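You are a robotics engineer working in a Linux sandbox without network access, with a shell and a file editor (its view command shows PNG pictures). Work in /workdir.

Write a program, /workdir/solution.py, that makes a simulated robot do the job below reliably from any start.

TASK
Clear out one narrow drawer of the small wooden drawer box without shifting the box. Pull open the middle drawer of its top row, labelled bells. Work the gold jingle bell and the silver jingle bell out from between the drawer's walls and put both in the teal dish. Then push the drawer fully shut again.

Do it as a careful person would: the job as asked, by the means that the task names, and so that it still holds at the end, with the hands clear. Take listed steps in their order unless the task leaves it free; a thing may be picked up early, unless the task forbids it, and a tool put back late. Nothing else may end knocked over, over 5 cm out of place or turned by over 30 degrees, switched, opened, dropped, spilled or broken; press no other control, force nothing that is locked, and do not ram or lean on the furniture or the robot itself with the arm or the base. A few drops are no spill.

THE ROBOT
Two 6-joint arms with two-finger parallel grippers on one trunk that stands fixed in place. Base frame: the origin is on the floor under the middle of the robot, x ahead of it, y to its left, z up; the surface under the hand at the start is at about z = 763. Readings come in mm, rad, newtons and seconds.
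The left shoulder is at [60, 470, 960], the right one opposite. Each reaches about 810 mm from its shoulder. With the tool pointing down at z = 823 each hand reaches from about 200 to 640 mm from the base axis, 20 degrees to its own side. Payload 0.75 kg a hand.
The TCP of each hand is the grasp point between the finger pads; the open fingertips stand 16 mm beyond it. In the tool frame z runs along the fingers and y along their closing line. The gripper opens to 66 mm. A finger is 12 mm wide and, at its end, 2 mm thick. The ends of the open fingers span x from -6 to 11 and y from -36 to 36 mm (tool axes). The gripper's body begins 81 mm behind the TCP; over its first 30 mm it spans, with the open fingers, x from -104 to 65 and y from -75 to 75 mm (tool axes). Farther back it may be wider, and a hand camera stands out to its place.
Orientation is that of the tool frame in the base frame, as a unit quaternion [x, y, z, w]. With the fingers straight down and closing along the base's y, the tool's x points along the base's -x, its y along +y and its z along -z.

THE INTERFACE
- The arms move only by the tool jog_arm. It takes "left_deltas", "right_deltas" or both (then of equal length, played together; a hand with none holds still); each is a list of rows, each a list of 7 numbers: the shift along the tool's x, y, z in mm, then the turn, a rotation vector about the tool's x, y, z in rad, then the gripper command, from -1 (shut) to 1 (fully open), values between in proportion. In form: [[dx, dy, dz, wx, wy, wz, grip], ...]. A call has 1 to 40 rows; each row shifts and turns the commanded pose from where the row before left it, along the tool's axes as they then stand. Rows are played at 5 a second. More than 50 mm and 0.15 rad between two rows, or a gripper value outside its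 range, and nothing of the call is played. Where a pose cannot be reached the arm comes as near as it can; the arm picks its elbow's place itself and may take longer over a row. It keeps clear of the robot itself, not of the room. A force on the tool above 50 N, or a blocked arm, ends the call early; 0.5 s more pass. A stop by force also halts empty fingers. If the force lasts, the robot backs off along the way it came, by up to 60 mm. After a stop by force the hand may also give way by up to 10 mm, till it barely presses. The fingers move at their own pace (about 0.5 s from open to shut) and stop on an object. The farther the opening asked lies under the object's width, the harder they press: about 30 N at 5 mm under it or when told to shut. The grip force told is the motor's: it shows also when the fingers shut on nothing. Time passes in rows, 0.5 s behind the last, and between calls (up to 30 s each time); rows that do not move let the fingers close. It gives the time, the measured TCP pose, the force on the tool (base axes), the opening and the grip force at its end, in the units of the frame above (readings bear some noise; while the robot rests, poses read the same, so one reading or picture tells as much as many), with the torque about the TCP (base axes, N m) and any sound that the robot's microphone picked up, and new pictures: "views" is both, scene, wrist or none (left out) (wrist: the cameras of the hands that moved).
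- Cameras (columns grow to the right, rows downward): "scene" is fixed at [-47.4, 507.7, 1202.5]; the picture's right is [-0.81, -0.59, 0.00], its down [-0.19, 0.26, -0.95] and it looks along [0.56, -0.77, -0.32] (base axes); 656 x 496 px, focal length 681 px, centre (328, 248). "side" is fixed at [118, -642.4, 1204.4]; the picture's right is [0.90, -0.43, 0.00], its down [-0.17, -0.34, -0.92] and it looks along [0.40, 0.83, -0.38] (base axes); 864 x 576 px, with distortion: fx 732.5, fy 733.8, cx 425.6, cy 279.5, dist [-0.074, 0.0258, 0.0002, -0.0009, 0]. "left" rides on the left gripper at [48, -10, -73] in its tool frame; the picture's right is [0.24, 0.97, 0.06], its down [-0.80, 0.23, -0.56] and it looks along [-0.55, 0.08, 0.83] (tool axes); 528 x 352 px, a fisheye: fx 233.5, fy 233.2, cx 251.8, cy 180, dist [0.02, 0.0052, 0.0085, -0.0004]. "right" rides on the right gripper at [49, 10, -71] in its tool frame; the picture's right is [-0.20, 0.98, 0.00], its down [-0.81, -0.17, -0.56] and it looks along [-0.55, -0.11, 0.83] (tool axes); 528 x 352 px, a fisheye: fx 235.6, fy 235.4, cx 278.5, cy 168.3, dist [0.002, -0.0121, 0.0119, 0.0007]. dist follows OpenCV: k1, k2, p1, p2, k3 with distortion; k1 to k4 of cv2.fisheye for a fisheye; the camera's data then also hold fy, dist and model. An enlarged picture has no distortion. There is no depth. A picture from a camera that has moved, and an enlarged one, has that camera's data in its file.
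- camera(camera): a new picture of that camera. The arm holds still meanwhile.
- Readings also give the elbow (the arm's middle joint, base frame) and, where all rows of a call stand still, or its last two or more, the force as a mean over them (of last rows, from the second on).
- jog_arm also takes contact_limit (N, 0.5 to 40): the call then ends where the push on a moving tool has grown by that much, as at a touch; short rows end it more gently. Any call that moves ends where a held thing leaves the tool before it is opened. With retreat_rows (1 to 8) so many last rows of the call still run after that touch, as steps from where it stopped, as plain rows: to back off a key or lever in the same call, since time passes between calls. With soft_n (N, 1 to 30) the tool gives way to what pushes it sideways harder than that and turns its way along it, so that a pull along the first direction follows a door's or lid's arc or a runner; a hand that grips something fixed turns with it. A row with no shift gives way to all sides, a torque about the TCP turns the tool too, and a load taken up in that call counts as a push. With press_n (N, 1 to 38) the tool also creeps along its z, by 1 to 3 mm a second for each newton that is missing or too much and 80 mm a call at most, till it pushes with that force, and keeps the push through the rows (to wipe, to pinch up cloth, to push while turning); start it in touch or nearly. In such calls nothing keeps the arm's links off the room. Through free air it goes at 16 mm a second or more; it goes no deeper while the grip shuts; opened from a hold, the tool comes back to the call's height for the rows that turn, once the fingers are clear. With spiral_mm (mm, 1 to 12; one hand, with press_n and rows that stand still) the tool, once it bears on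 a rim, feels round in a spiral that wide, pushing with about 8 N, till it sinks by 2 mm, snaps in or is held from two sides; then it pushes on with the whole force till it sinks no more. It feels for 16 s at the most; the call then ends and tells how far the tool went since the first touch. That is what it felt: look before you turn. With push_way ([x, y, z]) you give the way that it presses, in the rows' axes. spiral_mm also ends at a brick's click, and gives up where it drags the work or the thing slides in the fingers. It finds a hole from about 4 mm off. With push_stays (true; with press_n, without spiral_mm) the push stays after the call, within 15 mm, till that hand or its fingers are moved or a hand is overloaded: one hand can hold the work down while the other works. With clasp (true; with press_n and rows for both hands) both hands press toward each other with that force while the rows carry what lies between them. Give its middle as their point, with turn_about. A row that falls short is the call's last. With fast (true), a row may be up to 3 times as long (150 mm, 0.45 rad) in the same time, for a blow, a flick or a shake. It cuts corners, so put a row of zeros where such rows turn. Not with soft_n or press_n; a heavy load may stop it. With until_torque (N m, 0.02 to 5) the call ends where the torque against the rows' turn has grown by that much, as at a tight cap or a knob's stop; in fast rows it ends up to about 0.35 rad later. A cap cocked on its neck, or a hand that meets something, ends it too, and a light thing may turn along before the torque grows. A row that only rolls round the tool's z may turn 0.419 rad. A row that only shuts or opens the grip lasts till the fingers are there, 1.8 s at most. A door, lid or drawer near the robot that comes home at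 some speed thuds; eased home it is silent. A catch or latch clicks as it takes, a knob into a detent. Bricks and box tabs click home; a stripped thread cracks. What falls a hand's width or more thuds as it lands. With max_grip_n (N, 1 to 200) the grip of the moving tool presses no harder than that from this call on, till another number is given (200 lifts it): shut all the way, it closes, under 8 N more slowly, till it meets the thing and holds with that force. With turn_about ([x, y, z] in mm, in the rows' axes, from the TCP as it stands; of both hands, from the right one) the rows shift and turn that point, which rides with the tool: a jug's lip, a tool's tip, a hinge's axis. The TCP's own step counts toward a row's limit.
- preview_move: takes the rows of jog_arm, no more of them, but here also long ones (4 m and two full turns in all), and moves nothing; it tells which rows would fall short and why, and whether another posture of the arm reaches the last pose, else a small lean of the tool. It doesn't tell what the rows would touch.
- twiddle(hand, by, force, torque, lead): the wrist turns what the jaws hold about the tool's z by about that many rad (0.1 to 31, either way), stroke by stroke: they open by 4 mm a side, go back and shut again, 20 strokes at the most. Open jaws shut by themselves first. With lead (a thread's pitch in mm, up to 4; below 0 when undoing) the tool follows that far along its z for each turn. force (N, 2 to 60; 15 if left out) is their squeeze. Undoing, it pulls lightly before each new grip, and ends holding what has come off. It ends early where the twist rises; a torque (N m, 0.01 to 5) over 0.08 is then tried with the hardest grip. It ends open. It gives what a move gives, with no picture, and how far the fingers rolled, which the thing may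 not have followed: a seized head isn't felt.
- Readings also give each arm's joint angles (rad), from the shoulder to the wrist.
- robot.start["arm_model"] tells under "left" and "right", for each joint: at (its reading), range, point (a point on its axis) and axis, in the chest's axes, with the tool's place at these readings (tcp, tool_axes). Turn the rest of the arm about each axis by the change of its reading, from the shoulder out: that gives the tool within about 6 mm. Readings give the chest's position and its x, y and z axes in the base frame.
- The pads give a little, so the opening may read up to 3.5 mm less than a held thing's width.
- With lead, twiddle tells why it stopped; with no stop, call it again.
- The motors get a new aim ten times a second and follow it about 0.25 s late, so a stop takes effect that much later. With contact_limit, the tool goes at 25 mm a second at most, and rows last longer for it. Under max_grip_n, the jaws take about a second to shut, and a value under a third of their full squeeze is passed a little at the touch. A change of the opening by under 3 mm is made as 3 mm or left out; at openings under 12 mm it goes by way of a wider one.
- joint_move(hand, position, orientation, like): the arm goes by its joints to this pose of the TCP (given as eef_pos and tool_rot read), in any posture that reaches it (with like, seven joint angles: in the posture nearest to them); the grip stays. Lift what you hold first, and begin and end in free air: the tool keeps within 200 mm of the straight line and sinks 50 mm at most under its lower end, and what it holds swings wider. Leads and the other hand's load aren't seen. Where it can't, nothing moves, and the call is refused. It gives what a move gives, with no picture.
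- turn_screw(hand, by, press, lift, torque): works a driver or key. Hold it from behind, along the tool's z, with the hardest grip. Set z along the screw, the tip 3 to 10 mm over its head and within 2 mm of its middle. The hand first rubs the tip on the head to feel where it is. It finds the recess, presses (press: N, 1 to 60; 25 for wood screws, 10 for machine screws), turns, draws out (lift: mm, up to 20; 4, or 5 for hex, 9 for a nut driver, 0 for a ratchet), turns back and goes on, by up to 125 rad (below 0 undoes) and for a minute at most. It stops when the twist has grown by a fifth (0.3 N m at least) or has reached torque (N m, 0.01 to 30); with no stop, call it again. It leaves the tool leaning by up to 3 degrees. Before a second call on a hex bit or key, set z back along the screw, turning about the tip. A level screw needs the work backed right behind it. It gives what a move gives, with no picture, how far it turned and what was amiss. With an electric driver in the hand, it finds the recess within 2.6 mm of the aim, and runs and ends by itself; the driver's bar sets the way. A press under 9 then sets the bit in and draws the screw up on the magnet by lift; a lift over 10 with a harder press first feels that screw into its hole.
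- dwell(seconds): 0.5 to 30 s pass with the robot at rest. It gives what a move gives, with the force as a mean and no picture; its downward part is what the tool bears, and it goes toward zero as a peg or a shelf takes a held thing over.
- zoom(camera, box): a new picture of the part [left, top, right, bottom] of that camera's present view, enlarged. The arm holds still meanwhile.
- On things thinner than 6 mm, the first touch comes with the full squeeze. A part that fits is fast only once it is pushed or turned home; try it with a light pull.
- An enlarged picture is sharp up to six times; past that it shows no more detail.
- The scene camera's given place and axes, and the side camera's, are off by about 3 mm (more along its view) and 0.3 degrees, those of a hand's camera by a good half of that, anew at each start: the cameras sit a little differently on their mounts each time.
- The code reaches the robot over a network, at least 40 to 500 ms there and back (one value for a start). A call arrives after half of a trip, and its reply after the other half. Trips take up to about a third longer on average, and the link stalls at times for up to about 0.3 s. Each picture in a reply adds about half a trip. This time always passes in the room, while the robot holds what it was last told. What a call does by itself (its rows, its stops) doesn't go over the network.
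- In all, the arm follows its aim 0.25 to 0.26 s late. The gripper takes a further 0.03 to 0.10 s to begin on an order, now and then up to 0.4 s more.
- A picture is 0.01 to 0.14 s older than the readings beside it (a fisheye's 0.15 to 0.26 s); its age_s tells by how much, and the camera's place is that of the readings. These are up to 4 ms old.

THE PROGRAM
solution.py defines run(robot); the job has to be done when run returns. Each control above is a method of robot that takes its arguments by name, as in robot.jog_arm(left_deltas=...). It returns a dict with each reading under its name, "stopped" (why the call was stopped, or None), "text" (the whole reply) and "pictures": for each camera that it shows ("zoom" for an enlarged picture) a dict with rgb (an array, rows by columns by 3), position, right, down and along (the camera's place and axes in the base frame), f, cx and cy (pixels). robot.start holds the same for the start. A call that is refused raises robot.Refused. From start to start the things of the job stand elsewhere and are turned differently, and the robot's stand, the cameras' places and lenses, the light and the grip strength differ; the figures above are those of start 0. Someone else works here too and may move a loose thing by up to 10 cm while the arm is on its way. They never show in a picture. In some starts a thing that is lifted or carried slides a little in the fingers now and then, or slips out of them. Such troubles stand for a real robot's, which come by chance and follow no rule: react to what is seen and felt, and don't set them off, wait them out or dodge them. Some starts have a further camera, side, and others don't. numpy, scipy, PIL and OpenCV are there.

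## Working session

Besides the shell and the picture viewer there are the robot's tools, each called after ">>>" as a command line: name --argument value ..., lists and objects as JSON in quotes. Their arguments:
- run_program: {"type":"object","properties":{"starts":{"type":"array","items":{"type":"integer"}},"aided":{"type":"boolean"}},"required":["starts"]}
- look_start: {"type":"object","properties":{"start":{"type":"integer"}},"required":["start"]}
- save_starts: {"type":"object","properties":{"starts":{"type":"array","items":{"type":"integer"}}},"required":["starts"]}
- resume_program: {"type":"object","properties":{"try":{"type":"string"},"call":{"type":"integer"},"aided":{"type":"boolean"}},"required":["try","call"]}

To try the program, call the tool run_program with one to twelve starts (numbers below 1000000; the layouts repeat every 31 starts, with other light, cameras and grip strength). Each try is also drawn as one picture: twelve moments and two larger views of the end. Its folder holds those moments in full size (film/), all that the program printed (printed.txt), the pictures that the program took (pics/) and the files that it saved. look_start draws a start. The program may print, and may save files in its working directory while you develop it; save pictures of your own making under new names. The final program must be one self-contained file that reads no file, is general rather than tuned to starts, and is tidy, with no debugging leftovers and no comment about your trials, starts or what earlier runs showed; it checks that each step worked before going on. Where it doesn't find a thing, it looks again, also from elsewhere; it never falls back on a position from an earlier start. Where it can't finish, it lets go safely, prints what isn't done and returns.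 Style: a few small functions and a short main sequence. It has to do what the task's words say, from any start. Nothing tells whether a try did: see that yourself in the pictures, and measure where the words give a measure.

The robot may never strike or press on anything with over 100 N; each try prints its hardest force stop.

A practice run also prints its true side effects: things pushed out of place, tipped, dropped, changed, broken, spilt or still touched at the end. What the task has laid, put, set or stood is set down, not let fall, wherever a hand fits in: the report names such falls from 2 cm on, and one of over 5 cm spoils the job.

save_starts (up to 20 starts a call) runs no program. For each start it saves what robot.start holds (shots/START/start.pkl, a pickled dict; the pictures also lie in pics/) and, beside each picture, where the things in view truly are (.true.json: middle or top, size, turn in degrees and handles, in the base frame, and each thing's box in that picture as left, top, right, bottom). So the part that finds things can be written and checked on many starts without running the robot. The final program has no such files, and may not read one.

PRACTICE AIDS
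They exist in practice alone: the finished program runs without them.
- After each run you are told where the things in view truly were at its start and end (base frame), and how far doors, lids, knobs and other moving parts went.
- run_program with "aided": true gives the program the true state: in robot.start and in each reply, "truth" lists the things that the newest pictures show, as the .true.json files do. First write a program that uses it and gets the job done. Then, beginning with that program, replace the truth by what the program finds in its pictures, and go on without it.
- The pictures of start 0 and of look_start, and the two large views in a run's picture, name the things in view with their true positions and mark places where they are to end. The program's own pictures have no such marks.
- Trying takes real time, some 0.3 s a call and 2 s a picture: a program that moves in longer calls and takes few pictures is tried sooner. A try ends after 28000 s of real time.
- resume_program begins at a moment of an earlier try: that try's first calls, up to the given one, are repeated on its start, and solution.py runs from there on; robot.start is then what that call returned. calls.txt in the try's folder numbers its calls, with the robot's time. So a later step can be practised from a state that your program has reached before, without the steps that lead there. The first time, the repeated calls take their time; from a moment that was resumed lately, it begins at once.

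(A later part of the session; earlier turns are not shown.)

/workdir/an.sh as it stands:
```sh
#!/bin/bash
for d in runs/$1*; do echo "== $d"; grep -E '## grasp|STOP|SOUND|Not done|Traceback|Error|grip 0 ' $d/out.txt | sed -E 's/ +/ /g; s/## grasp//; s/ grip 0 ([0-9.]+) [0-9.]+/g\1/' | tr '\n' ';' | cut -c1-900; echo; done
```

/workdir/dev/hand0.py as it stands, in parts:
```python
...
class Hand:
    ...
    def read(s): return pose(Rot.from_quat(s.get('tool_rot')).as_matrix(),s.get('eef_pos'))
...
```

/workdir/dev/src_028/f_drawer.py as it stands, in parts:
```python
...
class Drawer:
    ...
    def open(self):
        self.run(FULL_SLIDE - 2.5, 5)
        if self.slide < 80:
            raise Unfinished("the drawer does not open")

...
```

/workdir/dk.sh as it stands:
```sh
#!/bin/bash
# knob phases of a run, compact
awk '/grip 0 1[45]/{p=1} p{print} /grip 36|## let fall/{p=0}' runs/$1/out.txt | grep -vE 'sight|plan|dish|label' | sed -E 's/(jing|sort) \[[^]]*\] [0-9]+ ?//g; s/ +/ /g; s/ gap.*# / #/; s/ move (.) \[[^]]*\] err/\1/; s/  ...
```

>>> run_program --starts '[4014,4015,4017,4018,4019,4020,4021,4022,4023,4024,4025,4028]' --aided true

```text
start 4014: the program ran to its end; ended at 410 s after 174 calls; force stops 0; side effects: none; picture: runs/029_start4014/film.png
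truly, at the start (base frame, mm): bells drawer middle [558.0, 21.0, 835.0], slid to 0.0 (shut 0.0, open 95.0); sorting dish middle [370.0, -92.0, 764.0], turned -140.0 degrees; small drawer box middle [568.0, 21.0, 814.0], turned -89.0 degrees; buttons drawer middle [557.0, 114.0, 835.0], slid to 0.0 (shut 0.0, open 95.0); twine drawer middle [559.0, -72.0, 835.0], slid to 0.0 (shut 0.0, open 95.0); enamel dot backing film middle [496.0, 227.0, 751.0], turned -88.0 degrees; spare drawer middle [559.0, -72.0, 774.0], slid to 0.0 (shut 0.0, open 95.0); foam drawer middle [557.0, 114.0, 774.0], slid to 0.0 (shut 0.0, open 95.0); gems drawer middle [558.0, 21.0, 774.0], slid to 0.0 (shut 0.0, open 95.0); blue pulpboard tag middle [569.0, 320.0, 751.0], turned -27.0 degrees; ink pad lid middle [667.0, -275.0, 763.0], turned -73.0 degrees
truly, at the end (base frame, mm): bells drawer middle [558.0, 21.0, 835.0], slid to 0.0 (shut 0.0, open 95.0); jingle bell middle [356.0, -92.0, 764.0], turned -83.0 degrees; sorting dish middle [370.0, -92.0, 764.0], turned -140.0 degrees; jingle bell middle [384.0, -93.0, 764.0], turned 54.0 degrees; small drawer box middle [568.0, 21.0, 814.0], turned -90.0 degrees; large enamel dot middle [472.0, 254.0, 753.0], turned -88.0 degrees; large enamel dot middle [484.0, 255.0, 753.0], turned -88.0 degrees; large enamel dot middle [495.0, 255.0, 753.0], turned -88.0 degrees; enamel dot backing film middle [496.0, 227.0, 751.0], turned -88.0 degrees; cocoa card middle [581.0, -431.0, 758.0], turned -87.0 degrees; cream pulpboard tag middle [568.0, 393.0, 751.0], turned -100.0 degrees; blue pulpboard tag middle [569.0, 320.0, 751.0], turned -27.0 degrees; pull tab middle [605.0, -508.0, 758.0], slid to 0.0 (shut 0.0, open 12.0)
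truly, parts that move: bells drawer slides from 0 (shut) to 95 (open) mm: 0 at the start, 0 to 95 on the way, 0 at the end; buttons drawer slides from 0 (shut) to 95 (open) mm: 0 at the start, 0 to 0 on the way, 0 at the end; twine drawer slides from 0 (shut) to 95 (open) mm: 0 at the start, 0 to 0.1 on the way, 0.1 at the end; spare drawer slides from 0 (shut) to 95 (open) mm: 0 at the start, 0 to 0.1 on the way, 0.1 at the end; foam drawer slides from 0 (shut) to 95 (open) mm: 0 at the start, 0 to 0 on the way, 0 at the end; gems drawer slides from 0 (shut) to 95 (open) mm: 0 at the start, 0 to 0 on the way, 0 at the end; pull tab slides from 0 (shut) to 12 (open) mm: 0 at the start, 0 to 0 on the way, 0 at the end; stamp press lid turns from 0 (shut) to 186 (open) degrees: -1.2 at the start, -1.2 to -1.2 on the way, -1.2 at the end

start 4015: the program ran to its end; ended at 359 s after 186 calls; force stops 0; side effects: none; picture: runs/029_start4015/film.png
truly, at the start (base frame, mm): bells drawer middle [551.0, -2.0, 835.0], slid to 0.0 (shut 0.0, open 95.0); sorting dish middle [361.0, -135.0, 764.0], turned -8.0 degrees; small drawer box middle [560.0, -2.0, 814.0], turned -93.0 degrees; twine drawer middle [546.0, -95.0, 835.0], slid to 0.0 (shut 0.0, open 95.0); spare drawer middle [546.0, -95.0, 774.0], slid to 0.0 (shut 0.0, open 95.0); buttons drawer middle [555.0, 91.0, 835.0], slid to 0.0 (shut 0.0, open 95.0); gems drawer middle [551.0, -2.0, 774.0], slid to 0.0 (shut 0.0, open 95.0); foam drawer middle [555.0, 91.0, 774.0], slid to 0.0 (shut 0.0, open 95.0); enamel dot backing film middle [516.0, 212.0, 751.0], turned -133.0 degrees; ink pad lid middle [642.0, -304.0, 763.0], turned -76.0 degrees; cocoa card middle [546.0, -455.0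, 758.0], turned -91.0 degrees; cream pulpboard tag middle [486.0, 353.0, 751.0], turned -123.0 degrees; blue pulpboard tag middle [557.0, 296.0, 751.0], turned -141.0 degrees
truly, at the end (base frame, mm): bells drawer middle [550.0, -2.0, 835.0], slid to 0.0 (shut 0.0, open 95.0); jingle bell middle [375.0, -126.0, 764.0], turned -160.0 degrees; sorting dish middle [361.0, -135.0, 764.0], turned -8.0 degrees; jingle bell middle [345.0, -137.0, 765.0], turned 36.0 degrees; small drawer box middle [560.0, -2.0, 814.0], turned -92.0 degrees; cream pulpboard tag middle [486.0, 353.0, 751.0], turned -123.0 degrees; cocoa card middle [546.0, -455.0, 758.0], turned -91.0 degrees; pull tab middle [566.0, -532.0, 758.0], slid to -0.0 (shut 0.0, open 12.0); small enamel dot middle [481.0, 207.0, 753.0], turned -133.0 degrees; clear stamp block middle [548.0, -602.0, 764.0], turned -92.0 degrees; large enamel dot middle [519.0, 248.0, 753.0], turned -133.0 degrees; blue pulpboard tag middle [557.0, 296.0, 751.0], turned -141.0 degrees; large enamel dot middle [528.0, 240.0, 753.0], turned -133.0 degrees; enamel dot backing film middle [516.0, 212.0, 751.0], turned -133.0 degrees; glass craft mat middle [619.0, -469.0, 754.0], turned -93.0 degrees
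truly, parts that move: bells drawer slides from 0 (shut) to 95 (open) mm: 0 at the start, 0 to 94.5 on the way, 0 at the end; twine drawer slides from 0 (shut) to 95 (open) mm: 0 at the start, 0 to 0 on the way, 0 at the end; spare drawer slides from 0 (shut) to 95 (open) mm: 0 at the start, 0 to 0 on the way, 0 at the end; buttons drawer slides from 0 (shut) to 95 (open) mm: 0 at the start, 0 to 0 on the way, 0 at the end; gems drawer slides from 0 (shut) to 95 (open) mm: 0 at the start, 0 to 0 on the way, 0 at the end; foam drawer slides from 0 (shut) to 95 (open) mm: 0 at the start, 0 to 0 on the way, 0 at the end; pull tab slides from 0 (shut) to 12 (open) mm: -0 at the start, -0 to -0 on the way, -0 at the end; press crank turns from 0 (shut) to 1080 (open) degrees: 0 at the start, 0 to 0 on the way, 0 at the end

start 4017: the program ran to its end; ended at 435 s after 190 calls; force stops 0; side effects: none; picture: runs/029_start4017/film.png
truly, at the start (base frame, mm): bells drawer middle [583.0, 62.0, 854.0], slid to 0.0 (shut 0.0, open 95.0); sorting dish middle [412.0, -82.0, 782.0], turned -153.0 degrees; small drawer box middle [593.0, 62.0, 833.0], turned -90.0 degrees; twine drawer middle [584.0, -31.0, 854.0], slid to 0.0 (shut 0.0, open 95.0); spare drawer middle [584.0, -31.0, 793.0], slid to 0.0 (shut 0.0, open 95.0); gems drawer middle [583.0, 62.0, 793.0], slid to 0.0 (shut 0.0, open 95.0); buttons drawer middle [582.0, 156.0, 854.0], slid to 0.0 (shut 0.0, open 95.0); enamel dot backing film middle [518.0, 276.0, 770.0], turned -82.0 degrees; foam drawer middle [582.0, 156.0, 793.0], slid to 0.0 (shut 0.0, open 95.0); ink pad lid middle [691.0, -234.0, 782.0], turned -73.0 degrees; blue pulpboard tag middle [558.0, 348.0, 770.0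], turned -95.0 degrees; cocoa card middle [606.0, -390.0, 777.0], turned -87.0 degrees
truly, at the end (base frame, mm): bells drawer middle [583.0, 62.0, 854.0], slid to 0.2 (shut 0.0, open 95.0); jingle bell middle [398.0, -72.0, 782.0], turned 95.0 degrees; sorting dish middle [412.0, -82.0, 782.0], turned -153.0 degrees; jingle bell middle [417.0, -93.0, 782.0], turned -66.0 degrees; small drawer box middle [592.0, 62.0, 833.0], turned -90.0 degrees; cream pulpboard tag middle [512.0, 452.0, 770.0], turned -68.0 degrees; large enamel dot middle [492.0, 300.0, 772.0], turned -82.0 degrees; large enamel dot middle [503.0, 302.0, 772.0], turned -82.0 degrees; large enamel dot middle [515.0, 303.0, 772.0], turned -82.0 degrees; large enamel dot middle [526.0, 305.0, 772.0], turned -82.0 degrees; enamel dot backing film middle [518.0, 276.0, 770.0], turned -82.0 degrees; blue pulpboard tag middle [558.0, 348.0, 770.0], turned -95.0 degrees; cocoa card middle [606.0, -390.0, 777.0], turned -87.0 degrees; clear stamp block middle [616.0, -537.0, 782.0], turned -89.0 degrees; buttons drawer middle [582.0, 155.0, 854.0], slid to 0.0 (shut 0.0, open 95.0)
truly, parts that move: bells drawer slides from 0 (shut) to 95 (open) mm: 0 at the start, 0 to 95 on the way, 0.2 at the end; twine drawer slides from 0 (shut) to 95 (open) mm: 0 at the start, 0 to 0 on the way, 0 at the end; spare drawer slides from 0 (shut) to 95 (open) mm: 0 at the start, 0 to 0 on the way, 0 at the end; gems drawer slides from 0 (shut) to 95 (open) mm: 0 at the start, 0 to 0 on the way, 0 at the end; buttons drawer slides from 0 (shut) to 95 (open) mm: 0 at the start, 0 to 0 on the way, 0 at the end; foam drawer slides from 0 (shut) to 95 (open) mm: 0 at the start, 0 to 0 on the way, 0 at the end; pull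 tab slides from 0 (shut) to 12 (open) mm: 0 at the start, 0 to 0 on the way, 0 at the end; press crank turns from 0 (shut) to 1080 (open) degrees: 0 at the start, 0 to 0 on the way, 0 at the end

start 4018: the program ran to its end; ended at 365 s after 186 calls; force stops 0; side effects: none; picture: runs/029_start4018/film.png
truly, at the start (base frame, mm): bells drawer middle [565.0, 70.0, 842.0], slid to 0.0 (shut 0.0, open 95.0); sorting dish middle [378.0, -54.0, 771.0], turned 105.0 degrees; small drawer box middle [575.0, 70.0, 821.0], turned -88.0 degrees; buttons drawer middle [562.0, 163.0, 842.0], slid to 0.0 (shut 0.0, open 95.0); enamel dot backing film middle [473.0, 280.0, 758.0], turned -107.0 degrees; foam drawer middle [562.0, 163.0, 781.0], slid to 0.0 (shut 0.0, open 95.0); blue pulpboard tag middle [580.0, 371.0, 758.0], turned -67.0 degrees; cream pulpboard tag middle [548.0, 434.0, 758.0], turned -85.0 degrees; gems drawer middle [565.0, 70.0, 781.0], slid to 0.0 (shut 0.0, open 95.0); twine drawer middle [569.0, -23.0, 842.0], slid to 0.0 (shut 0.0, open 95.0); spare drawer middle [569.0, -23.0, 781.0], slid to 0.0 (shut 0.0, open 95.0); press crank middle [797.0, 299.0, 890.0], turned to 0.0 degrees (shut 0.0, open 1080.0); stamp press lid middle [761.0, 53.0, 769.0], turned to -1.2 degrees (shut 0.0, open 186.0); hinged stamp press middle [767.0, 56.0, 766.0], turned -58.0 degrees
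truly, at the end (base frame, mm): bells drawer middle [565.0, 69.0, 842.0], slid to 0.0 (shut 0.0, open 95.0); jingle bell middle [393.0, -53.0, 771.0], turned 98.0 degrees; sorting dish middle [378.0, -54.0, 771.0], turned 105.0 degrees; jingle bell middle [369.0, -57.0, 772.0], turned -11.0 degrees; small drawer box middle [574.0, 70.0, 821.0], turned -88.0 degrees; large enamel dot middle [460.0, 314.0, 760.0], turned -107.0 degrees; small enamel dot middle [454.0, 294.0, 760.0], turned -107.0 degrees; small enamel dot middle [452.0, 286.0, 760.0], turned -107.0 degrees; small enamel dot middle [449.0, 277.0, 760.0], turned -107.0 degrees; large enamel dot middle [471.0, 310.0, 760.0], turned -107.0 degrees; small enamel dot middle [446.0, 269.0, 760.0], turned -107.0 degrees; small enamel dot middle [444.0, 260.0, 760.0], turned -107.0 degrees; large enamel dot middle [482.0, 307.0, 760.0], turned -107.0 degrees; small enamel dot middle [457.0, 265.0, 760.0], turned -107.0 degrees; small enamel dot middle [455.0, 257.0, 760.0], turned -107.0 degrees; enamel dot backing film middle [473.0, 280.0, 758.0], turned -107.0 degrees
truly, parts that move: bells drawer slides from 0 (shut) to 95 (open) mm: 0 at the start, 0 to 93.4 on the way, 0 at the end; buttons drawer slides from 0 (shut) to 95 (open) mm: 0 at the start, 0 to 0 on the way, 0 at the end; foam drawer slides from 0 (shut) to 95 (open) mm: 0 at the start, 0 to 0 on the way, 0 at the end; gems drawer slides from 0 (shut) to 95 (open) mm: 0 at the start, 0 to 0 on the way, 0 at the end; twine drawer slides from 0 (shut) to 95 (open) mm: 0 at the start, 0 to 0 on the way, 0 at the end; spare drawer slides from 0 (shut) to 95 (open) mm: 0 at the start, 0 to 0 on the way, 0 at the end; press crank turns from 0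 (shut) to 1080 (open) degrees: 0 at the start, 0 to 0 on the way, 0 at the end; stamp press lid turns from 0 (shut) to 186 (open) degrees: -1.2 at the start, -1.2 to -1.2 on the way, -1.2 at the end

start 4019: the program ran to its end; ended at 399 s after 204 calls; force stops 0; side effects: none; picture: runs/029_start4019/film.png
truly, at the start (base frame, mm): bells drawer middle [487.0, 76.0, 837.0], slid to 0.0 (shut 0.0, open 95.0); sorting dish middle [351.0, -62.0, 766.0], turned -73.0 degrees; small drawer box middle [497.0, 76.0, 816.0], turned -86.0 degrees; buttons drawer middle [481.0, 169.0, 837.0], slid to 0.0 (shut 0.0, open 95.0); twine drawer middle [493.0, -17.0, 837.0], slid to 0.0 (shut 0.0, open 95.0); enamel dot backing film middle [507.0, 298.0, 753.0], turned -46.0 degrees; foam drawer middle [481.0, 169.0, 776.0], slid to 0.0 (shut 0.0, open 95.0); blue pulpboard tag middle [429.0, 380.0, 753.0], turned -129.0 degrees; spare drawer middle [493.0, -17.0, 776.0], slid to 0.0 (shut 0.0, open 95.0); cream pulpboard tag middle [417.0, 466.0, 753.0], turned -134.0 degrees; gems drawer middle [487.0, 76.0, 776.0], slid to 0.0 (shut 0.0, open 95.0); press crank middle [769.0, 258.0, 885.0], turned to 0.0 degrees (shut 0.0, open 1080.0); ink pad lid middle [640.0, -208.0, 765.0], turned -70.0 degrees; cocoa card middle [561.0, -368.0, 760.0], turned -85.0 degrees
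truly, at the end (base frame, mm): bells drawer middle [487.0, 75.0, 837.0], slid to 0.0 (shut 0.0, open 95.0); jingle bell middle [355.0, -47.0, 766.0], turned 155.0 degrees; sorting dish middle [350.0, -61.0, 766.0], turned -73.0 degrees; jingle bell middle [343.0, -70.0, 766.0], turned 51.0 degrees; small drawer box middle [497.0, 76.0, 816.0], turned -86.0 degrees; cream pulpboard tag middle [417.0, 466.0, 753.0], turned -134.0 degrees; blue pulpboard tag middle [429.0, 380.0, 753.0], turned -129.0 degrees; buttons drawer middle [481.0, 168.0, 837.0], slid to 0.0 (shut 0.0, open 95.0); enamel dot backing film middle [507.0, 298.0, 753.0], turned -46.0 degrees; cocoa card middle [561.0, -368.0, 760.0], turned -85.0 degrees; clear stamp block middle [579.0, -514.0, 766.0], turned -86.0 degrees; foam drawer middle [481.0, 168.0, 776.0], slid to 0.0 (shut 0.0, open 95.0); pull tab middle [589.0, -443.0, 760.0], slid to 0.0 (shut 0.0, open 12.0)
truly, parts that move: bells drawer slides from 0 (shut) to 95 (open) mm: 0 at the start, 0 to 93.6 on the way, 0 at the end; buttons drawer slides from 0 (shut) to 95 (open) mm: 0 at the start, 0 to 0 on the way, 0 at the end; twine drawer slides from 0 (shut) to 95 (open) mm: 0 at the start, 0 to 0 on the way, 0 at the end; foam drawer slides from 0 (shut) to 95 (open) mm: 0 at the start, 0 to 0 on the way, 0 at the end; spare drawer slides from 0 (shut) to 95 (open) mm: 0 at the start, 0 to 0 on the way, 0 at the end; gems drawer slides from 0 (shut) to 95 (open) mm: 0 at the start, 0 to 0 on the way, 0 at the end; press crank turns from 0 (shut) to 1080 (open) degrees: 0 at the start, 0 to 0 on the way, 0 at the end; pull tab slides from 0 (shut) to 12 (open) mm: 0 at the start, 0 to 0 on the way, 0 at the end

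start 4020: the program ran to its end; ended at 430 s after 215 calls; force stops 0; side effects: none; picture: runs/029_start4020/film.png
truly, at the start (base frame, mm): bells drawer middle [622.0, 42.0, 845.0], slid to 0.0 (shut 0.0, open 95.0); sorting dish middle [445.0, -61.0, 773.0], turned 55.0 degrees; small drawer box middle [632.0, 41.0, 824.0], turned -94.0 degrees; twine drawer middle [617.0, -51.0, 845.0], slid to 0.0 (shut 0.0, open 95.0); buttons drawer middle [628.0, 135.0, 845.0], slid to 0.0 (shut 0.0, open 95.0); spare drawer middle [617.0, -51.0, 784.0], slid to 0.0 (shut 0.0, open 95.0); enamel dot backing film middle [567.0, 264.0, 761.0], turned -89.0 degrees; foam drawer middle [628.0, 135.0, 784.0], slid to 0.0 (shut 0.0, open 95.0); gems drawer middle [622.0, 42.0, 784.0], slid to 0.0 (shut 0.0, open 95.0)
truly, at the end (base frame, mm): bells drawer middle [622.0, 41.0, 845.0], slid to 0.0 (shut 0.0, open 95.0); jingle bell middle [433.0, -68.0, 774.0], turned 98.0 degrees; sorting dish middle [445.0, -60.0, 773.0], turned 55.0 degrees; jingle bell middle [460.0, -70.0, 774.0], turned 166.0 degrees; small drawer box middle [632.0, 40.0, 824.0], turned -94.0 degrees; large enamel dot middle [544.0, 291.0, 763.0], turned -89.0 degrees; large enamel dot middle [556.0, 291.0, 763.0], turned -89.0 degrees; large enamel dot middle [567.0, 292.0, 763.0], turned -89.0 degrees; large enamel dot middle [579.0, 292.0, 763.0], turned -89.0 degrees; enamel dot backing film middle [567.0, 264.0, 761.0], turned -89.0 degrees; cocoa card middle [613.0, -411.0, 768.0], turned -91.0 degrees
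truly, parts that move: bells drawer slides from 0 (shut) to 95 (open) mm: 0 at the start, 0 to 95 on the way, 0 at the end; twine drawer slides from 0 (shut) to 95 (open) mm: 0 at the start, 0 to 0 on the way, 0 at the end; buttons drawer slides from 0 (shut) to 95 (open) mm: 0 at the start, 0 to 0 on the way, 0 at the end; spare drawer slides from 0 (shut) to 95 (open) mm: 0 at the start, 0 to 0 on the way, 0 at the end; foam drawer slides from 0 (shut) to 95 (open) mm: 0 at the start, 0 to 0 on the way, 0 at the end; gems drawer slides from 0 (shut) to 95 (open) mm: 0 at the start, 0 to 0 on the way, 0 at the end; press crank turns from 0 (shut) to 1080 (open) degrees: 0 at the start, 0 to 0 on the way, 0 at the end; stamp press lid turns from 0 (shut) to 186 (open) degrees: -1.2 at the start, -1.2 to -1.2 on the way, -1.2 at the end

start 4021: the program ran to its end; ended at 390 s after 184 calls; force stops 0; side effects: none; picture: runs/029_start4021/film.png
truly, at the start (base frame, mm): bells drawer middle [545.0, 24.0, 840.0], slid to 0.0 (shut 0.0, open 95.0); sorting dish middle [381.0, -106.0, 769.0], turned 94.0 degrees; small drawer box middle [555.0, 24.0, 819.0], turned -91.0 degrees; buttons drawer middle [547.0, 118.0, 840.0], slid to 0.0 (shut 0.0, open 95.0); twine drawer middle [543.0, -69.0, 840.0], slid to 0.0 (shut 0.0, open 95.0); enamel dot backing film middle [494.0, 232.0, 756.0], turned -91.0 degrees; foam drawer middle [547.0, 118.0, 779.0], slid to 0.0 (shut 0.0, open 95.0); spare drawer middle [543.0, -69.0, 779.0], slid to 0.0 (shut 0.0, open 95.0); gems drawer middle [545.0, 24.0, 779.0], slid to 0.0 (shut 0.0, open 95.0); blue pulpboard tag middle [576.0, 324.0, 756.0], turned -116.0 degrees; cream pulpboard tag middle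 [541.0, 414.0, 756.0], turned -89.0 degrees; ink pad lid middle [646.0, -274.0, 768.0], turned -75.0 degrees
truly, at the end (base frame, mm): bells drawer middle [545.0, 24.0, 840.0], slid to 0.0 (shut 0.0, open 95.0); jingle bell middle [381.0, -91.0, 768.0], turned -79.0 degrees; sorting dish middle [381.0, -106.0, 769.0], turned 94.0 degrees; jingle bell middle [378.0, -119.0, 768.0], turned 154.0 degrees; small drawer box middle [554.0, 24.0, 819.0], turned -91.0 degrees; large enamel dot middle [471.0, 260.0, 758.0], turned -91.0 degrees; large enamel dot middle [483.0, 260.0, 758.0], turned -91.0 degrees; cream pulpboard tag middle [541.0, 414.0, 756.0], turned -89.0 degrees; cocoa card middle [556.0, -428.0, 763.0], turned -89.0 degrees; enamel dot backing film middle [494.0, 232.0, 756.0], turned -91.0 degrees; blue pulpboard tag middle [576.0, 324.0, 756.0], turned -116.0 degrees; pull tab middle [578.0, -505.0, 763.0], slid to 0.0 (shut 0.0, open 12.0); clear stamp block middle [562.0, -575.0, 768.0], turned -91.0 degrees
truly, parts that move: bells drawer slides from 0 (shut) to 95 (open) mm: 0 at the start, 0 to 93.6 on the way, 0 at the end; buttons drawer slides from 0 (shut) to 95 (open) mm: 0 at the start, 0 to 0.1 on the way, 0.1 at the end; twine drawer slides from 0 (shut) to 95 (open) mm: 0 at the start, 0 to 0 on the way, 0 at the end; foam drawer slides from 0 (shut) to 95 (open) mm: 0 at the start, 0 to 0.1 on the way, 0.1 at the end; spare drawer slides from 0 (shut) to 95 (open) mm: 0 at the start, 0 to 0 on the way, 0 at the end; gems drawer slides from 0 (shut) to 95 (open) mm: 0 at the start, 0 to 0 on the way, 0 at the end; pull tab slides from 0 (shut) to 12 (open) mm: 0 at the start, 0 to 0 on the way, 0 at the end; press crank turns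 from 0 (shut) to 1080 (open) degrees: 0 at the start, 0 to 0 on the way, 0 at the end

start 4022: the program ran to its end; ended at 422 s after 219 calls; force stops 0; side effects: none; picture: runs/029_start4022/film.png
truly, at the start (base frame, mm): bells drawer middle [597.0, 71.0, 845.0], slid to 0.0 (shut 0.0, open 95.0); sorting dish middle [406.0, -75.0, 774.0], turned 3.0 degrees; small drawer box middle [606.0, 70.0, 825.0], turned -91.0 degrees; buttons drawer middle [599.0, 164.0, 845.0], slid to 0.0 (shut 0.0, open 95.0); twine drawer middle [595.0, -23.0, 845.0], slid to 0.0 (shut 0.0, open 95.0); foam drawer middle [599.0, 164.0, 784.0], slid to 0.0 (shut 0.0, open 95.0); gems drawer middle [597.0, 71.0, 784.0], slid to 0.0 (shut 0.0, open 95.0); spare drawer middle [595.0, -23.0, 784.0], slid to 0.0 (shut 0.0, open 95.0); enamel dot backing film middle [611.0, 289.0, 761.0], turned -120.0 degrees; blue pulpboard tag middle [524.0, 398.0, 761.0], turned -80.0 degrees
truly, at the end (base frame, mm): bells drawer middle [599.0, 68.0, 845.0], slid to 0.0 (shut 0.0, open 95.0); jingle bell middle [408.0, -63.0, 773.0], turned 133.0 degrees; sorting dish middle [406.0, -75.0, 774.0], turned 3.0 degrees; jingle bell middle [422.0, -90.0, 773.0], turned 131.0 degrees; small drawer box middle [609.0, 68.0, 825.0], turned -93.0 degrees; blue pulpboard tag middle [524.0, 398.0, 761.0], turned -80.0 degrees; cocoa card middle [606.0, -382.0, 769.0], turned -89.0 degrees; clear stamp block middle [612.0, -529.0, 774.0], turned -91.0 degrees
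truly, parts that move: bells drawer slides from 0 (shut) to 95 (open) mm: 0 at the start, 0 to 90.8 on the way, 0 at the end; buttons drawer slides from 0 (shut) to 95 (open) mm: 0 at the start, 0 to 0 on the way, 0 at the end; twine drawer slides from 0 (shut) to 95 (open) mm: 0 at the start, 0 to 0 on the way, 0 at the end; foam drawer slides from 0 (shut) to 95 (open) mm: 0 at the start, 0 to 0 on the way, 0 at the end; gems drawer slides from 0 (shut) to 95 (open) mm: 0 at the start, 0 to 0 on the way, 0 at the end; spare drawer slides from 0 (shut) to 95 (open) mm: 0 at the start, 0 to 0 on the way, 0 at the end; stamp press lid turns from 0 (shut) to 186 (open) degrees: -1.2 at the start, -1.2 to -1.2 on the way, -1.2 at the end; press crank turns from 0 (shut) to 1080 (open) degrees: 0 at the start, 0 to 0 on the way, 0 at the end

start 4023: the program ran to its end; ended at 364 s after 175 calls; force stops 0; side effects: none; picture: runs/029_start4023/film.png
truly, at the start (base frame, mm): bells drawer middle [543.0, -46.0, 840.0], slid to 0.0 (shut 0.0, open 95.0); sorting dish middle [336.0, -188.0, 768.0], turned 23.0 degrees; small drawer box middle [553.0, -47.0, 819.0], turned -96.0 degrees; buttons drawer middle [553.0, 47.0, 840.0], slid to 0.0 (shut 0.0, open 95.0); twine spool middle [512.0, -119.0, 843.0], turned -96.0 degrees; foam drawer middle [553.0, 47.0, 779.0], slid to 0.0 (shut 0.0, open 95.0); twine drawer middle [533.0, -139.0, 840.0], slid to 0.0 (shut 0.0, open 95.0); enamel dot backing film middle [525.0, 174.0, 756.0], turned -85.0 degrees; gems drawer middle [543.0, -46.0, 779.0], slid to 0.0 (shut 0.0, open 95.0); spare drawer middle [533.0, -139.0, 779.0], slid to 0.0 (shut 0.0, open 95.0); blue pulpboard tag middle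 [573.0, 284.0, 756.0], turned -37.0 degrees; cream pulpboard tag middle [513.0, 339.0, 756.0], turned -78.0 degrees; ink pad lid middle [617.0, -352.0, 768.0], turned -80.0 degrees
truly, at the end (base frame, mm): bells drawer middle [542.0, -45.0, 840.0], slid to 0.0 (shut 0.0, open 95.0); jingle bell middle [348.0, -194.0, 769.0], turned -126.0 degrees; sorting dish middle [336.0, -188.0, 768.0], turned 23.0 degrees; jingle bell middle [326.0, -180.0, 769.0], turned 113.0 degrees; small drawer box middle [551.0, -46.0, 819.0], turned -96.0 degrees; cream pulpboard tag middle [513.0, 339.0, 756.0], turned -78.0 degrees; cocoa card middle [514.0, -498.0, 763.0], turned -94.0 degrees; large enamel dot middle [500.0, 199.0, 758.0], turned -85.0 degrees; clear stamp block middle [507.0, -645.0, 769.0], turned -96.0 degrees; large enamel dot middle [511.0, 201.0, 758.0], turned -85.0 degrees; blue pulpboard tag middle [573.0, 284.0, 756.0], turned -37.0 degrees; glass craft mat middle [585.0, -517.0, 759.0], turned -96.0 degrees; twine drawer middle [532.0, -138.0, 840.0], slid to 0.0 (shut 0.0, open 95.0); twine spool middle [511.0, -119.0, 843.0], turned -96.0 degrees; ink pad lid middle [617.0, -352.0, 768.0], turned -80.0 degrees; enamel dot backing film middle [525.0, 174.0, 756.0], turned -85.0 degrees
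truly, parts that move: bells drawer slides from 0 (shut) to 95 (open) mm: 0 at the start, 0 to 95 on the way, 0 at the end; buttons drawer slides from 0 (shut) to 95 (open) mm: 0 at the start, 0 to 0 on the way, 0 at the end; foam drawer slides from 0 (shut) to 95 (open) mm: 0 at the start, 0 to 0 on the way, 0 at the end; twine drawer slides from 0 (shut) to 95 (open) mm: 0 at the start, 0 to 0 on the way, 0 at the end; gems drawer slides from 0 (shut) to 95 (open) mm: 0 at the start, 0 to 0 on the way, 0 at the end; spare drawer slides from 0 (shut) to 95 (open) mm: 0 at the start, 0 to 0 on the way, 0 at the end; pull tab slides from 0 (shut) to 12 (open) mm: 0 at the start, 0 to 0 on the way, 0 at the end; stamp press lid turns from 0 (shut) to 186 (open) degrees: -1.2 at the start, -1.2 to -1.2 on the way, -1.2 at the end

start 4024: the program ran to its end; ended at 356 s after 170 calls; force stops 0; side effects: none; picture: runs/029_start4024/film.png
truly, at the start (base frame, mm): bells drawer middle [604.0, -4.0, 843.0], slid to 0.0 (shut 0.0, open 95.0); sorting dish middle [430.0, -173.0, 771.0], turned 167.0 degrees; small drawer box middle [613.0, -3.0, 822.0], turned -86.0 degrees; twine drawer middle [610.0, -97.0, 843.0], slid to 0.0 (shut 0.0, open 95.0); buttons drawer middle [597.0, 89.0, 843.0], slid to 0.0 (shut 0.0, open 95.0); spare drawer middle [610.0, -97.0, 782.0], slid to 0.0 (shut 0.0, open 95.0); enamel dot backing film middle [531.0, 201.0, 759.0], turned -81.0 degrees; foam drawer middle [597.0, 89.0, 782.0], slid to 0.0 (shut 0.0, open 95.0); gems drawer middle [604.0, -4.0, 782.0], slid to 0.0 (shut 0.0, open 95.0); blue pulpboard tag middle [548.0, 310.0, 759.0], turned -83.0 degrees; ink pad lid middle [731.0, -292.0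, 771.0], turned -69.0 degrees
truly, at the end (base frame, mm): bells drawer middle [603.0, -3.0, 843.0], slid to 0.5 (shut 0.0, open 95.0); jingle bell middle [415.0, -179.0, 771.0], turned -13.0 degrees; sorting dish middle [430.0, -173.0, 771.0], turned 167.0 degrees; jingle bell middle [435.0, -156.0, 771.0], turned -67.0 degrees; small drawer box middle [613.0, -3.0, 822.0], turned -86.0 degrees; cream pulpboard tag middle [562.0, 394.0, 759.0], turned -106.0 degrees; blue pulpboard tag middle [548.0, 310.0, 759.0], turned -83.0 degrees; large enamel dot middle [504.0, 225.0, 761.0], turned -81.0 degrees; large enamel dot middle [515.0, 227.0, 761.0], turned -81.0 degrees; enamel dot backing film middle [531.0, 201.0, 759.0], turned -81.0 degrees
truly, parts that move: bells drawer slides from 0 (shut) to 95 (open) mm: 0 at the start, 0 to 94.3 on the way, 0.5 at the end; twine drawer slides from 0 (shut) to 95 (open) mm: 0 at the start, 0 to 0 on the way, 0 at the end; buttons drawer slides from 0 (shut) to 95 (open) mm: 0 at the start, 0 to 0 on the way, 0 at the end; spare drawer slides from 0 (shut) to 95 (open) mm: 0 at the start, 0 to 0 on the way, 0 at the end; foam drawer slides from 0 (shut) to 95 (open) mm: 0 at the start, 0 to 0 on the way, 0 at the end; gems drawer slides from 0 (shut) to 95 (open) mm: 0 at the start, 0 to 0 on the way, 0 at the end; press crank turns from 0 (shut) to 1080 (open) degrees: 0 at the start, 0 to 0 on the way, 0 at the end; stamp press lid turns from 0 (shut) to 186 (open) degrees: -1.2 at the start, -1.2 to -1.2 on the way, -1.2 at the end

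start 4025: the program ran to its end; ended at 417 s after 209 calls; force stops 0; side effects: none; picture: runs/029_start4025/film.png
truly, at the start (base frame, mm): bells drawer middle [634.0, -18.0, 846.0], slid to 0.0 (shut 0.0, open 95.0); sorting dish middle [464.0, -176.0, 775.0], turned 116.0 degrees; small drawer box middle [644.0, -18.0, 825.0], turned -93.0 degrees; buttons drawer middle [639.0, 75.0, 846.0], slid to 0.0 (shut 0.0, open 95.0); foam drawer middle [639.0, 75.0, 785.0], slid to 0.0 (shut 0.0, open 95.0); enamel dot backing film middle [615.0, 200.0, 762.0], turned -120.0 degrees; gems drawer middle [634.0, -18.0, 785.0], slid to 0.0 (shut 0.0, open 95.0); twine drawer middle [629.0, -111.0, 846.0], slid to 0.0 (shut 0.0, open 95.0); blue pulpboard tag middle [606.0, 284.0, 762.0], turned -118.0 degrees; spare drawer middle [629.0, -111.0, 785.0], slid to 0.0 (shut 0.0, open 95.0)
truly, at the end (base frame, mm): bells drawer middle [634.0, -18.0, 846.0], slid to 0.0 (shut 0.0, open 95.0); jingle bell middle [474.0, -188.0, 774.0], turned 27.0 degrees; sorting dish middle [465.0, -176.0, 775.0], turned 116.0 degrees; jingle bell middle [451.0, -170.0, 774.0], turned -39.0 degrees; small drawer box middle [644.0, -18.0, 825.0], turned -93.0 degrees; cocoa card middle [629.0, -471.0, 769.0], turned -91.0 degrees
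truly, parts that move: bells drawer slides from 0 (shut) to 95 (open) mm: 0 at the start, 0 to 93.9 on the way, 0 at the end; buttons drawer slides from 0 (shut) to 95 (open) mm: 0 at the start, 0 to 0 on the way, 0 at the end; foam drawer slides from 0 (shut) to 95 (open) mm: 0 at the start, 0 to 0 on the way, 0 at the end; gems drawer slides from 0 (shut) to 95 (open) mm: 0 at the start, 0 to 0 on the way, 0 at the end; twine drawer slides from 0 (shut) to 95 (open) mm: 0 at the start, 0 to 0 on the way, 0 at the end; spare drawer slides from 0 (shut) to 95 (open) mm: 0 at the start, 0 to 0 on the way, 0 at the end; press crank turns from 0 (shut) to 1080 (open) degrees: 0 at the start, 0 to 0 on the way, 0 at the end; stamp press lid turns from 0 (shut) to 186 (open) degrees: -1.2 at the start, -1.2 to -1.2 on the way, -1.2 at the end

start 4028: the program ran to its end; ended at 365 s after 186 calls; force stops 0; side effects: none; picture: runs/029_start4028/film.png
truly, at the start (base frame, mm): bells drawer middle [639.0, 73.0, 848.0], slid to 0.0 (shut 0.0, open 95.0); sorting dish middle [442.0, -96.0, 777.0], turned -100.0 degrees; small drawer box middle [648.0, 72.0, 827.0], turned -96.0 degrees; buttons drawer middle [649.0, 166.0, 848.0], slid to 0.0 (shut 0.0, open 95.0); foam drawer middle [649.0, 166.0, 787.0], slid to 0.0 (shut 0.0, open 95.0); gems drawer middle [639.0, 73.0, 787.0], slid to 0.0 (shut 0.0, open 95.0); twine drawer middle [628.0, -20.0, 848.0], slid to 0.0 (shut 0.0, open 95.0); enamel dot backing film middle [609.0, 322.0, 764.0], turned -87.0 degrees; spare drawer middle [628.0, -20.0, 787.0], slid to 0.0 (shut 0.0, open 95.0); blue pulpboard tag middle [671.0, 401.0, 764.0], turned -107.0 degrees; cocoa card middle [606.0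, -379.0, 771.0], turned -94.0 degrees; cream pulpboard tag middle [634.0, 467.0, 764.0], turned -102.0 degrees
truly, at the end (base frame, mm): bells drawer middle [640.0, 73.0, 848.0], slid to 0.0 (shut 0.0, open 95.0); jingle bell middle [453.0, -87.0, 777.0], turned 153.0 degrees; sorting dish middle [440.0, -95.0, 777.0], turned -99.0 degrees; jingle bell middle [451.0, -105.0, 777.0], turned 166.0 degrees; small drawer box middle [649.0, 72.0, 827.0], turned -97.0 degrees; large enamel dot middle [585.0, 348.0, 766.0], turned -87.0 degrees; large enamel dot middle [597.0, 349.0, 766.0], turned -87.0 degrees; cocoa card middle [606.0, -379.0, 771.0], turned -94.0 degrees; clear stamp block middle [599.0, -525.0, 776.0], turned -96.0 degrees; large enamel dot middle [608.0, 350.0, 766.0], turned -87.0 degrees; pull tab middle [621.0, -457.0, 771.0], slid to -0.0 (shut 0.0, open 12.0); enamel dot backing film middle [609.0, 322.0, 764.0], turned -87.0 degrees; large enamel dot middle [620.0, 350.0, 766.0], turned -87.0 degrees
truly, parts that move: bells drawer slides from 0 (shut) to 95 (open) mm: 0 at the start, 0 to 94.3 on the way, 0 at the end; buttons drawer slides from 0 (shut) to 95 (open) mm: 0 at the start, 0 to 0 on the way, 0 at the end; foam drawer slides from 0 (shut) to 95 (open) mm: 0 at the start, 0 to 0 on the way, 0 at the end; gems drawer slides from 0 (shut) to 95 (open) mm: 0 at the start, 0 to 0 on the way, 0 at the end; twine drawer slides from 0 (shut) to 95 (open) mm: 0 at the start, 0 to 0 on the way, 0 at the end; spare drawer slides from 0 (shut) to 95 (open) mm: 0 at the start, 0 to 0 on the way, 0 at the end; pull tab slides from 0 (shut) to 12 (open) mm: -0 at the start, -0 to -0 on the way, -0 at the end; press crank turns from 0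 (shut) to 1080 (open) degrees: 0 at the start, 0 to 0 on the way, 0 at the end
```

```bash
cd /workdir && ./an.sh 029 | grep -v '^$'
```

```text
== runs/029_start4014
g15.3; left [-29.7 -4.5 -7. 9. ] merit -1.4;g16.2; right [-69.6 13.6 -7. 9. ] merit -3.0;g15.7;g15.3;
== runs/029_start4015
g15.1; right [-54.3 25.4 -7. 9. ] merit -1.9;g16.3; right [-27.9 -20.5 -7. 9. ] merit -3.4;g15.8;g15.0;
== runs/029_start4017
g15.0; left [-29.9 -29.8 -7. 8.6] merit -3.4;g15.0; left [-58.1 30.2 -7. 8.5] merit -5.5;g15.3;g15.0;
== runs/029_start4018
g15.0; left [-46.4 -25.2 -7. 9.2] merit -0.9;g16.5; left [-54.3 26.4 -7. 9. ] merit -3.1;g16.3;g15.0;
== runs/029_start4019
g15.0; left [-29.8 -14.5 -7. 9.2] merit -2.8;g16.3; right [ 9.8 15.1 -7. 9.5] merit -6.7;g16.8;g15.0;
== runs/029_start4020
g15.3; left [-44.6 16.1 -7. 9. ] merit -2.0;g16.5; left [-34. -24.1 -7. 9.1] merit -2.5;g16.1;g15.1;
== runs/029_start4021
g14.8; right [-37.3 -12.1 -7. 7.8] merit -1.7;g13.9; right [-65.6 10.6 -7. 8. ] merit -3.0;g13.8;g14.8;
== runs/029_start4022
g15.0; left [-27.7 -7.8 -7. 8.1] merit -1.4;g14.6; left [-60.6 9.9 -7. 8. ] merit -2.4;g14.2;g15.0;g15.0;
== runs/029_start4023
g15.1; right [-59.4 26.8 -7. 9.2] merit -3.0;g16.6; right [-28.4 -12.1 -7. 9.2] merit -3.2;g16.6;g15.1;
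== runs/029_start4024
g15.0; right [-29.5 -7.1 -7. 8.1] merit -3.1;g14.2; right [-69.6 9.2 -7. 8.2] merit -4.9;g14.2;g15.0;
== runs/029_start4025
g15.1; right [-32.5 -3.6 -7. 8. ] merit -2.7;g14.3; right [-12. 31. -7. 8.] merit -10.1;g13.5;g15.1;g15.1;
== runs/029_start4028
g15.2; left [-45.1 -28.1 -7. 9.2] merit -1.8;g16.8; left [-45.2 18.1 -7. 9.2] merit -1.8;g16.8;g15.2;
```

```bash
cd /workdir; ./dk.sh 029_start4022 | tail -12; grep 'label con' runs/029_start4022/out.txt | tail -4 | tr '\n' ' '; ./dk.sh 029_start4025 | tail -8;  grep 'label con' runs/029_start4025/out.txt | tail -4 | tr '\n' ' '; cat > t54.py <<'E'
import glob,re,sys
for d in sorted(sum([glob.glob('runs/%s*'%p) for p in sys.argv[1:]],[])):
    L=open(d+'/out.txt').read().split('\n'); out=[]; s=None; lab=None
    for i,l in enumerate(L):
        m=re.search(r'TRUTH.*bell \[[^]]*\] ([-\d.]+)',l)
        if m:
            s2=float(m[1])
            if 'grip 0' in L[i-1] and s is not None and any('leg lag' in x for x in L[i:i+5]): out.append('lab %.1f true %.1f jolt %.1f'%(lab,s,s2-s))
            s=s2
        m=re.search(r'label contrast.*slide ([-\d.]+)',l)
        if m: lab=float(m[1])
    print(d[5:],out[-1], end=' | ')
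E
python t54.py 027 028 029 | sed 's/_start/:/g; s/lab //g; s/true //g'
```

```text
l [ 0.5 0.3 -0.2] F [-7 14.5 4. ] #163 | l [0.3 0.2 0.3] F [-8 15. 4.3] #164 | l [ 0.2 -0.1 0.3] F [-9 14.2 3.9] #166 |  grip 0 15.0 32.5
 S 90.8  [ 66. 0.6]
r [-0.1 -0.4 -0. ] F [ 9 6.8 20.7] #168 | l [-1.3 -0.1 -0.1] F [-19 14.4 5.8] #169 |  leg lag 1.3 crept 0.1 drag 3.6 |  S 85.5  [ 66. -0.4]
l [-1.5 0.2 -0.1] F [-19 13.7 5.8] #170 |  leg lag 1.5 crept 0.2 drag 4.0 |  S 66.8  [ 67. -0.4]
l [-1.4 -0.4 -0.1] F [-21 13.5 5.3] #171 |  leg lag 1.4 crept 0.5 drag 4.5 |  S 24.0  [ 68. -1.3]
l [-1.7 -0.2 -0.2] F [-22 13.3 3.6] #172 |  leg lag 1.7 crept 0.6 drag 5.0 |  S 13.3  [ 68. -1.3]
l [-0.1 -0.8 -0. ] F [-22 12. 3.4] #173 |  S 1.9  [ 69. -1.3]
l [-0.1 0.2 -0. ] F [0 3.1 5.7] #174 |  grip 36 36.0 0.1
 grip 0 15.0 32.9
 S 1.9  [ 69. -0.3]
r [-0.5 0.3 -0.3] F [ 5 2.5 21. ] #202 | l [ 0.3 -0.7 -0.3] F [-22 11.4 3.4] #203 |  S -0.0  [ 71.1 -2.3]
l [-0. 0.2 0.1] F [1 0.6 5.3] #204 |  grip 36 36.0 0.0
  label contrast 0.45 slide 2.1   label contrast 0.52 slide 2.0   label contrast 0.44 slide 0.1   label contrast 0.51 slide 0.2 r [-0.5 0.1 -0.1] F [-16 -22.1 2. ] #165 |  leg lag 0.5 crept -0.2 drag 0.3 |  S 15.7  [ 69.1 0.2]
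r [-0.6 -0.1 -0.2] F [-15 -19.4 4. ] #166 |  leg lag 0.6 crept -0.2 drag 0.5 |  S 8.6  [ 69.1 0.2]
r [-1.7 0.2 -0. ] F [-22 -25.4 4.5] #167 |  S -0.0  [ 69.1 0.2]
r [-1. -0. 0.1] F [ -7 -13.9 -1.7] #168 |  grip 36 36.2 0.0
 grip 0 15.1 22.6
 S 1.0  [ 69.1 0.2]
r [-1.9 0.1 -0.2] F [-23 -24.9 4.5] #193 |  S -0.0  [ 69.1 0.2]
r [-0. 0.2 0. ] F [13 14.5 0.6] #194 |  grip 36 36.2 0.1
  label contrast 0.37 slide 1.1   label contrast 0.44 slide 1.1   label contrast 0.44 slide 0.2   label contrast 0.44 slide 0.3 027:4000 93.5 93.4 jolt 0.0 | 027:4001 92.7 93.4 jolt -0.4 | 027:4002 91.2 91.8 jolt 0.1 | 027:4003 89.8 90.0 jolt 0.0 | 027:4004 95.3 94.9 jolt 0.0 | 027:4005 95.6 94.8 jolt -0.4 | 027:4006 92.2 92.3 jolt -0.3 | 027:4007 18.4 18.1 jolt -0.1 | 028:4003 92.1 92.7 jolt 0.0 | 028:4008 95.3 94.8 jolt 0.0 | 028:4009 92.8 93.1 jolt 0.1 | 028:4010 94.9 94.4 jolt 0.0 | 028:4011 88.3 88.5 jolt 0.1 | 028:4012 94.9 95.0 jolt 0.0 | 028:4013 92.5 92.2 jolt 0.0 | 028:4016 90.2 90.8 jolt -0.2 | 029:4014 94.7 94.6 jolt 0.4 | 029:4015 92.7 93.3 jolt 0.5 | 029:4017 95.0 95.0 jolt 0.0 | 029:4018 93.4 93.4 jolt -0.1 | 029:4019 90.4 90.8 jolt -0.2 | 029:4020 94.1 93.9 jolt 0.3 | 029:4021 93.7 93.2 jolt -1.0 | 029:4022 90.1 90.8 jolt 0.0 | 029:4023 95.2 95.0 jolt -0.1 | 029:4024 94.1 94.2 jolt 0.0 | 029:4025 93.9 93.3 jolt 0.1 | 029:4028 91.3 92.1 jolt -0.7 | 
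```

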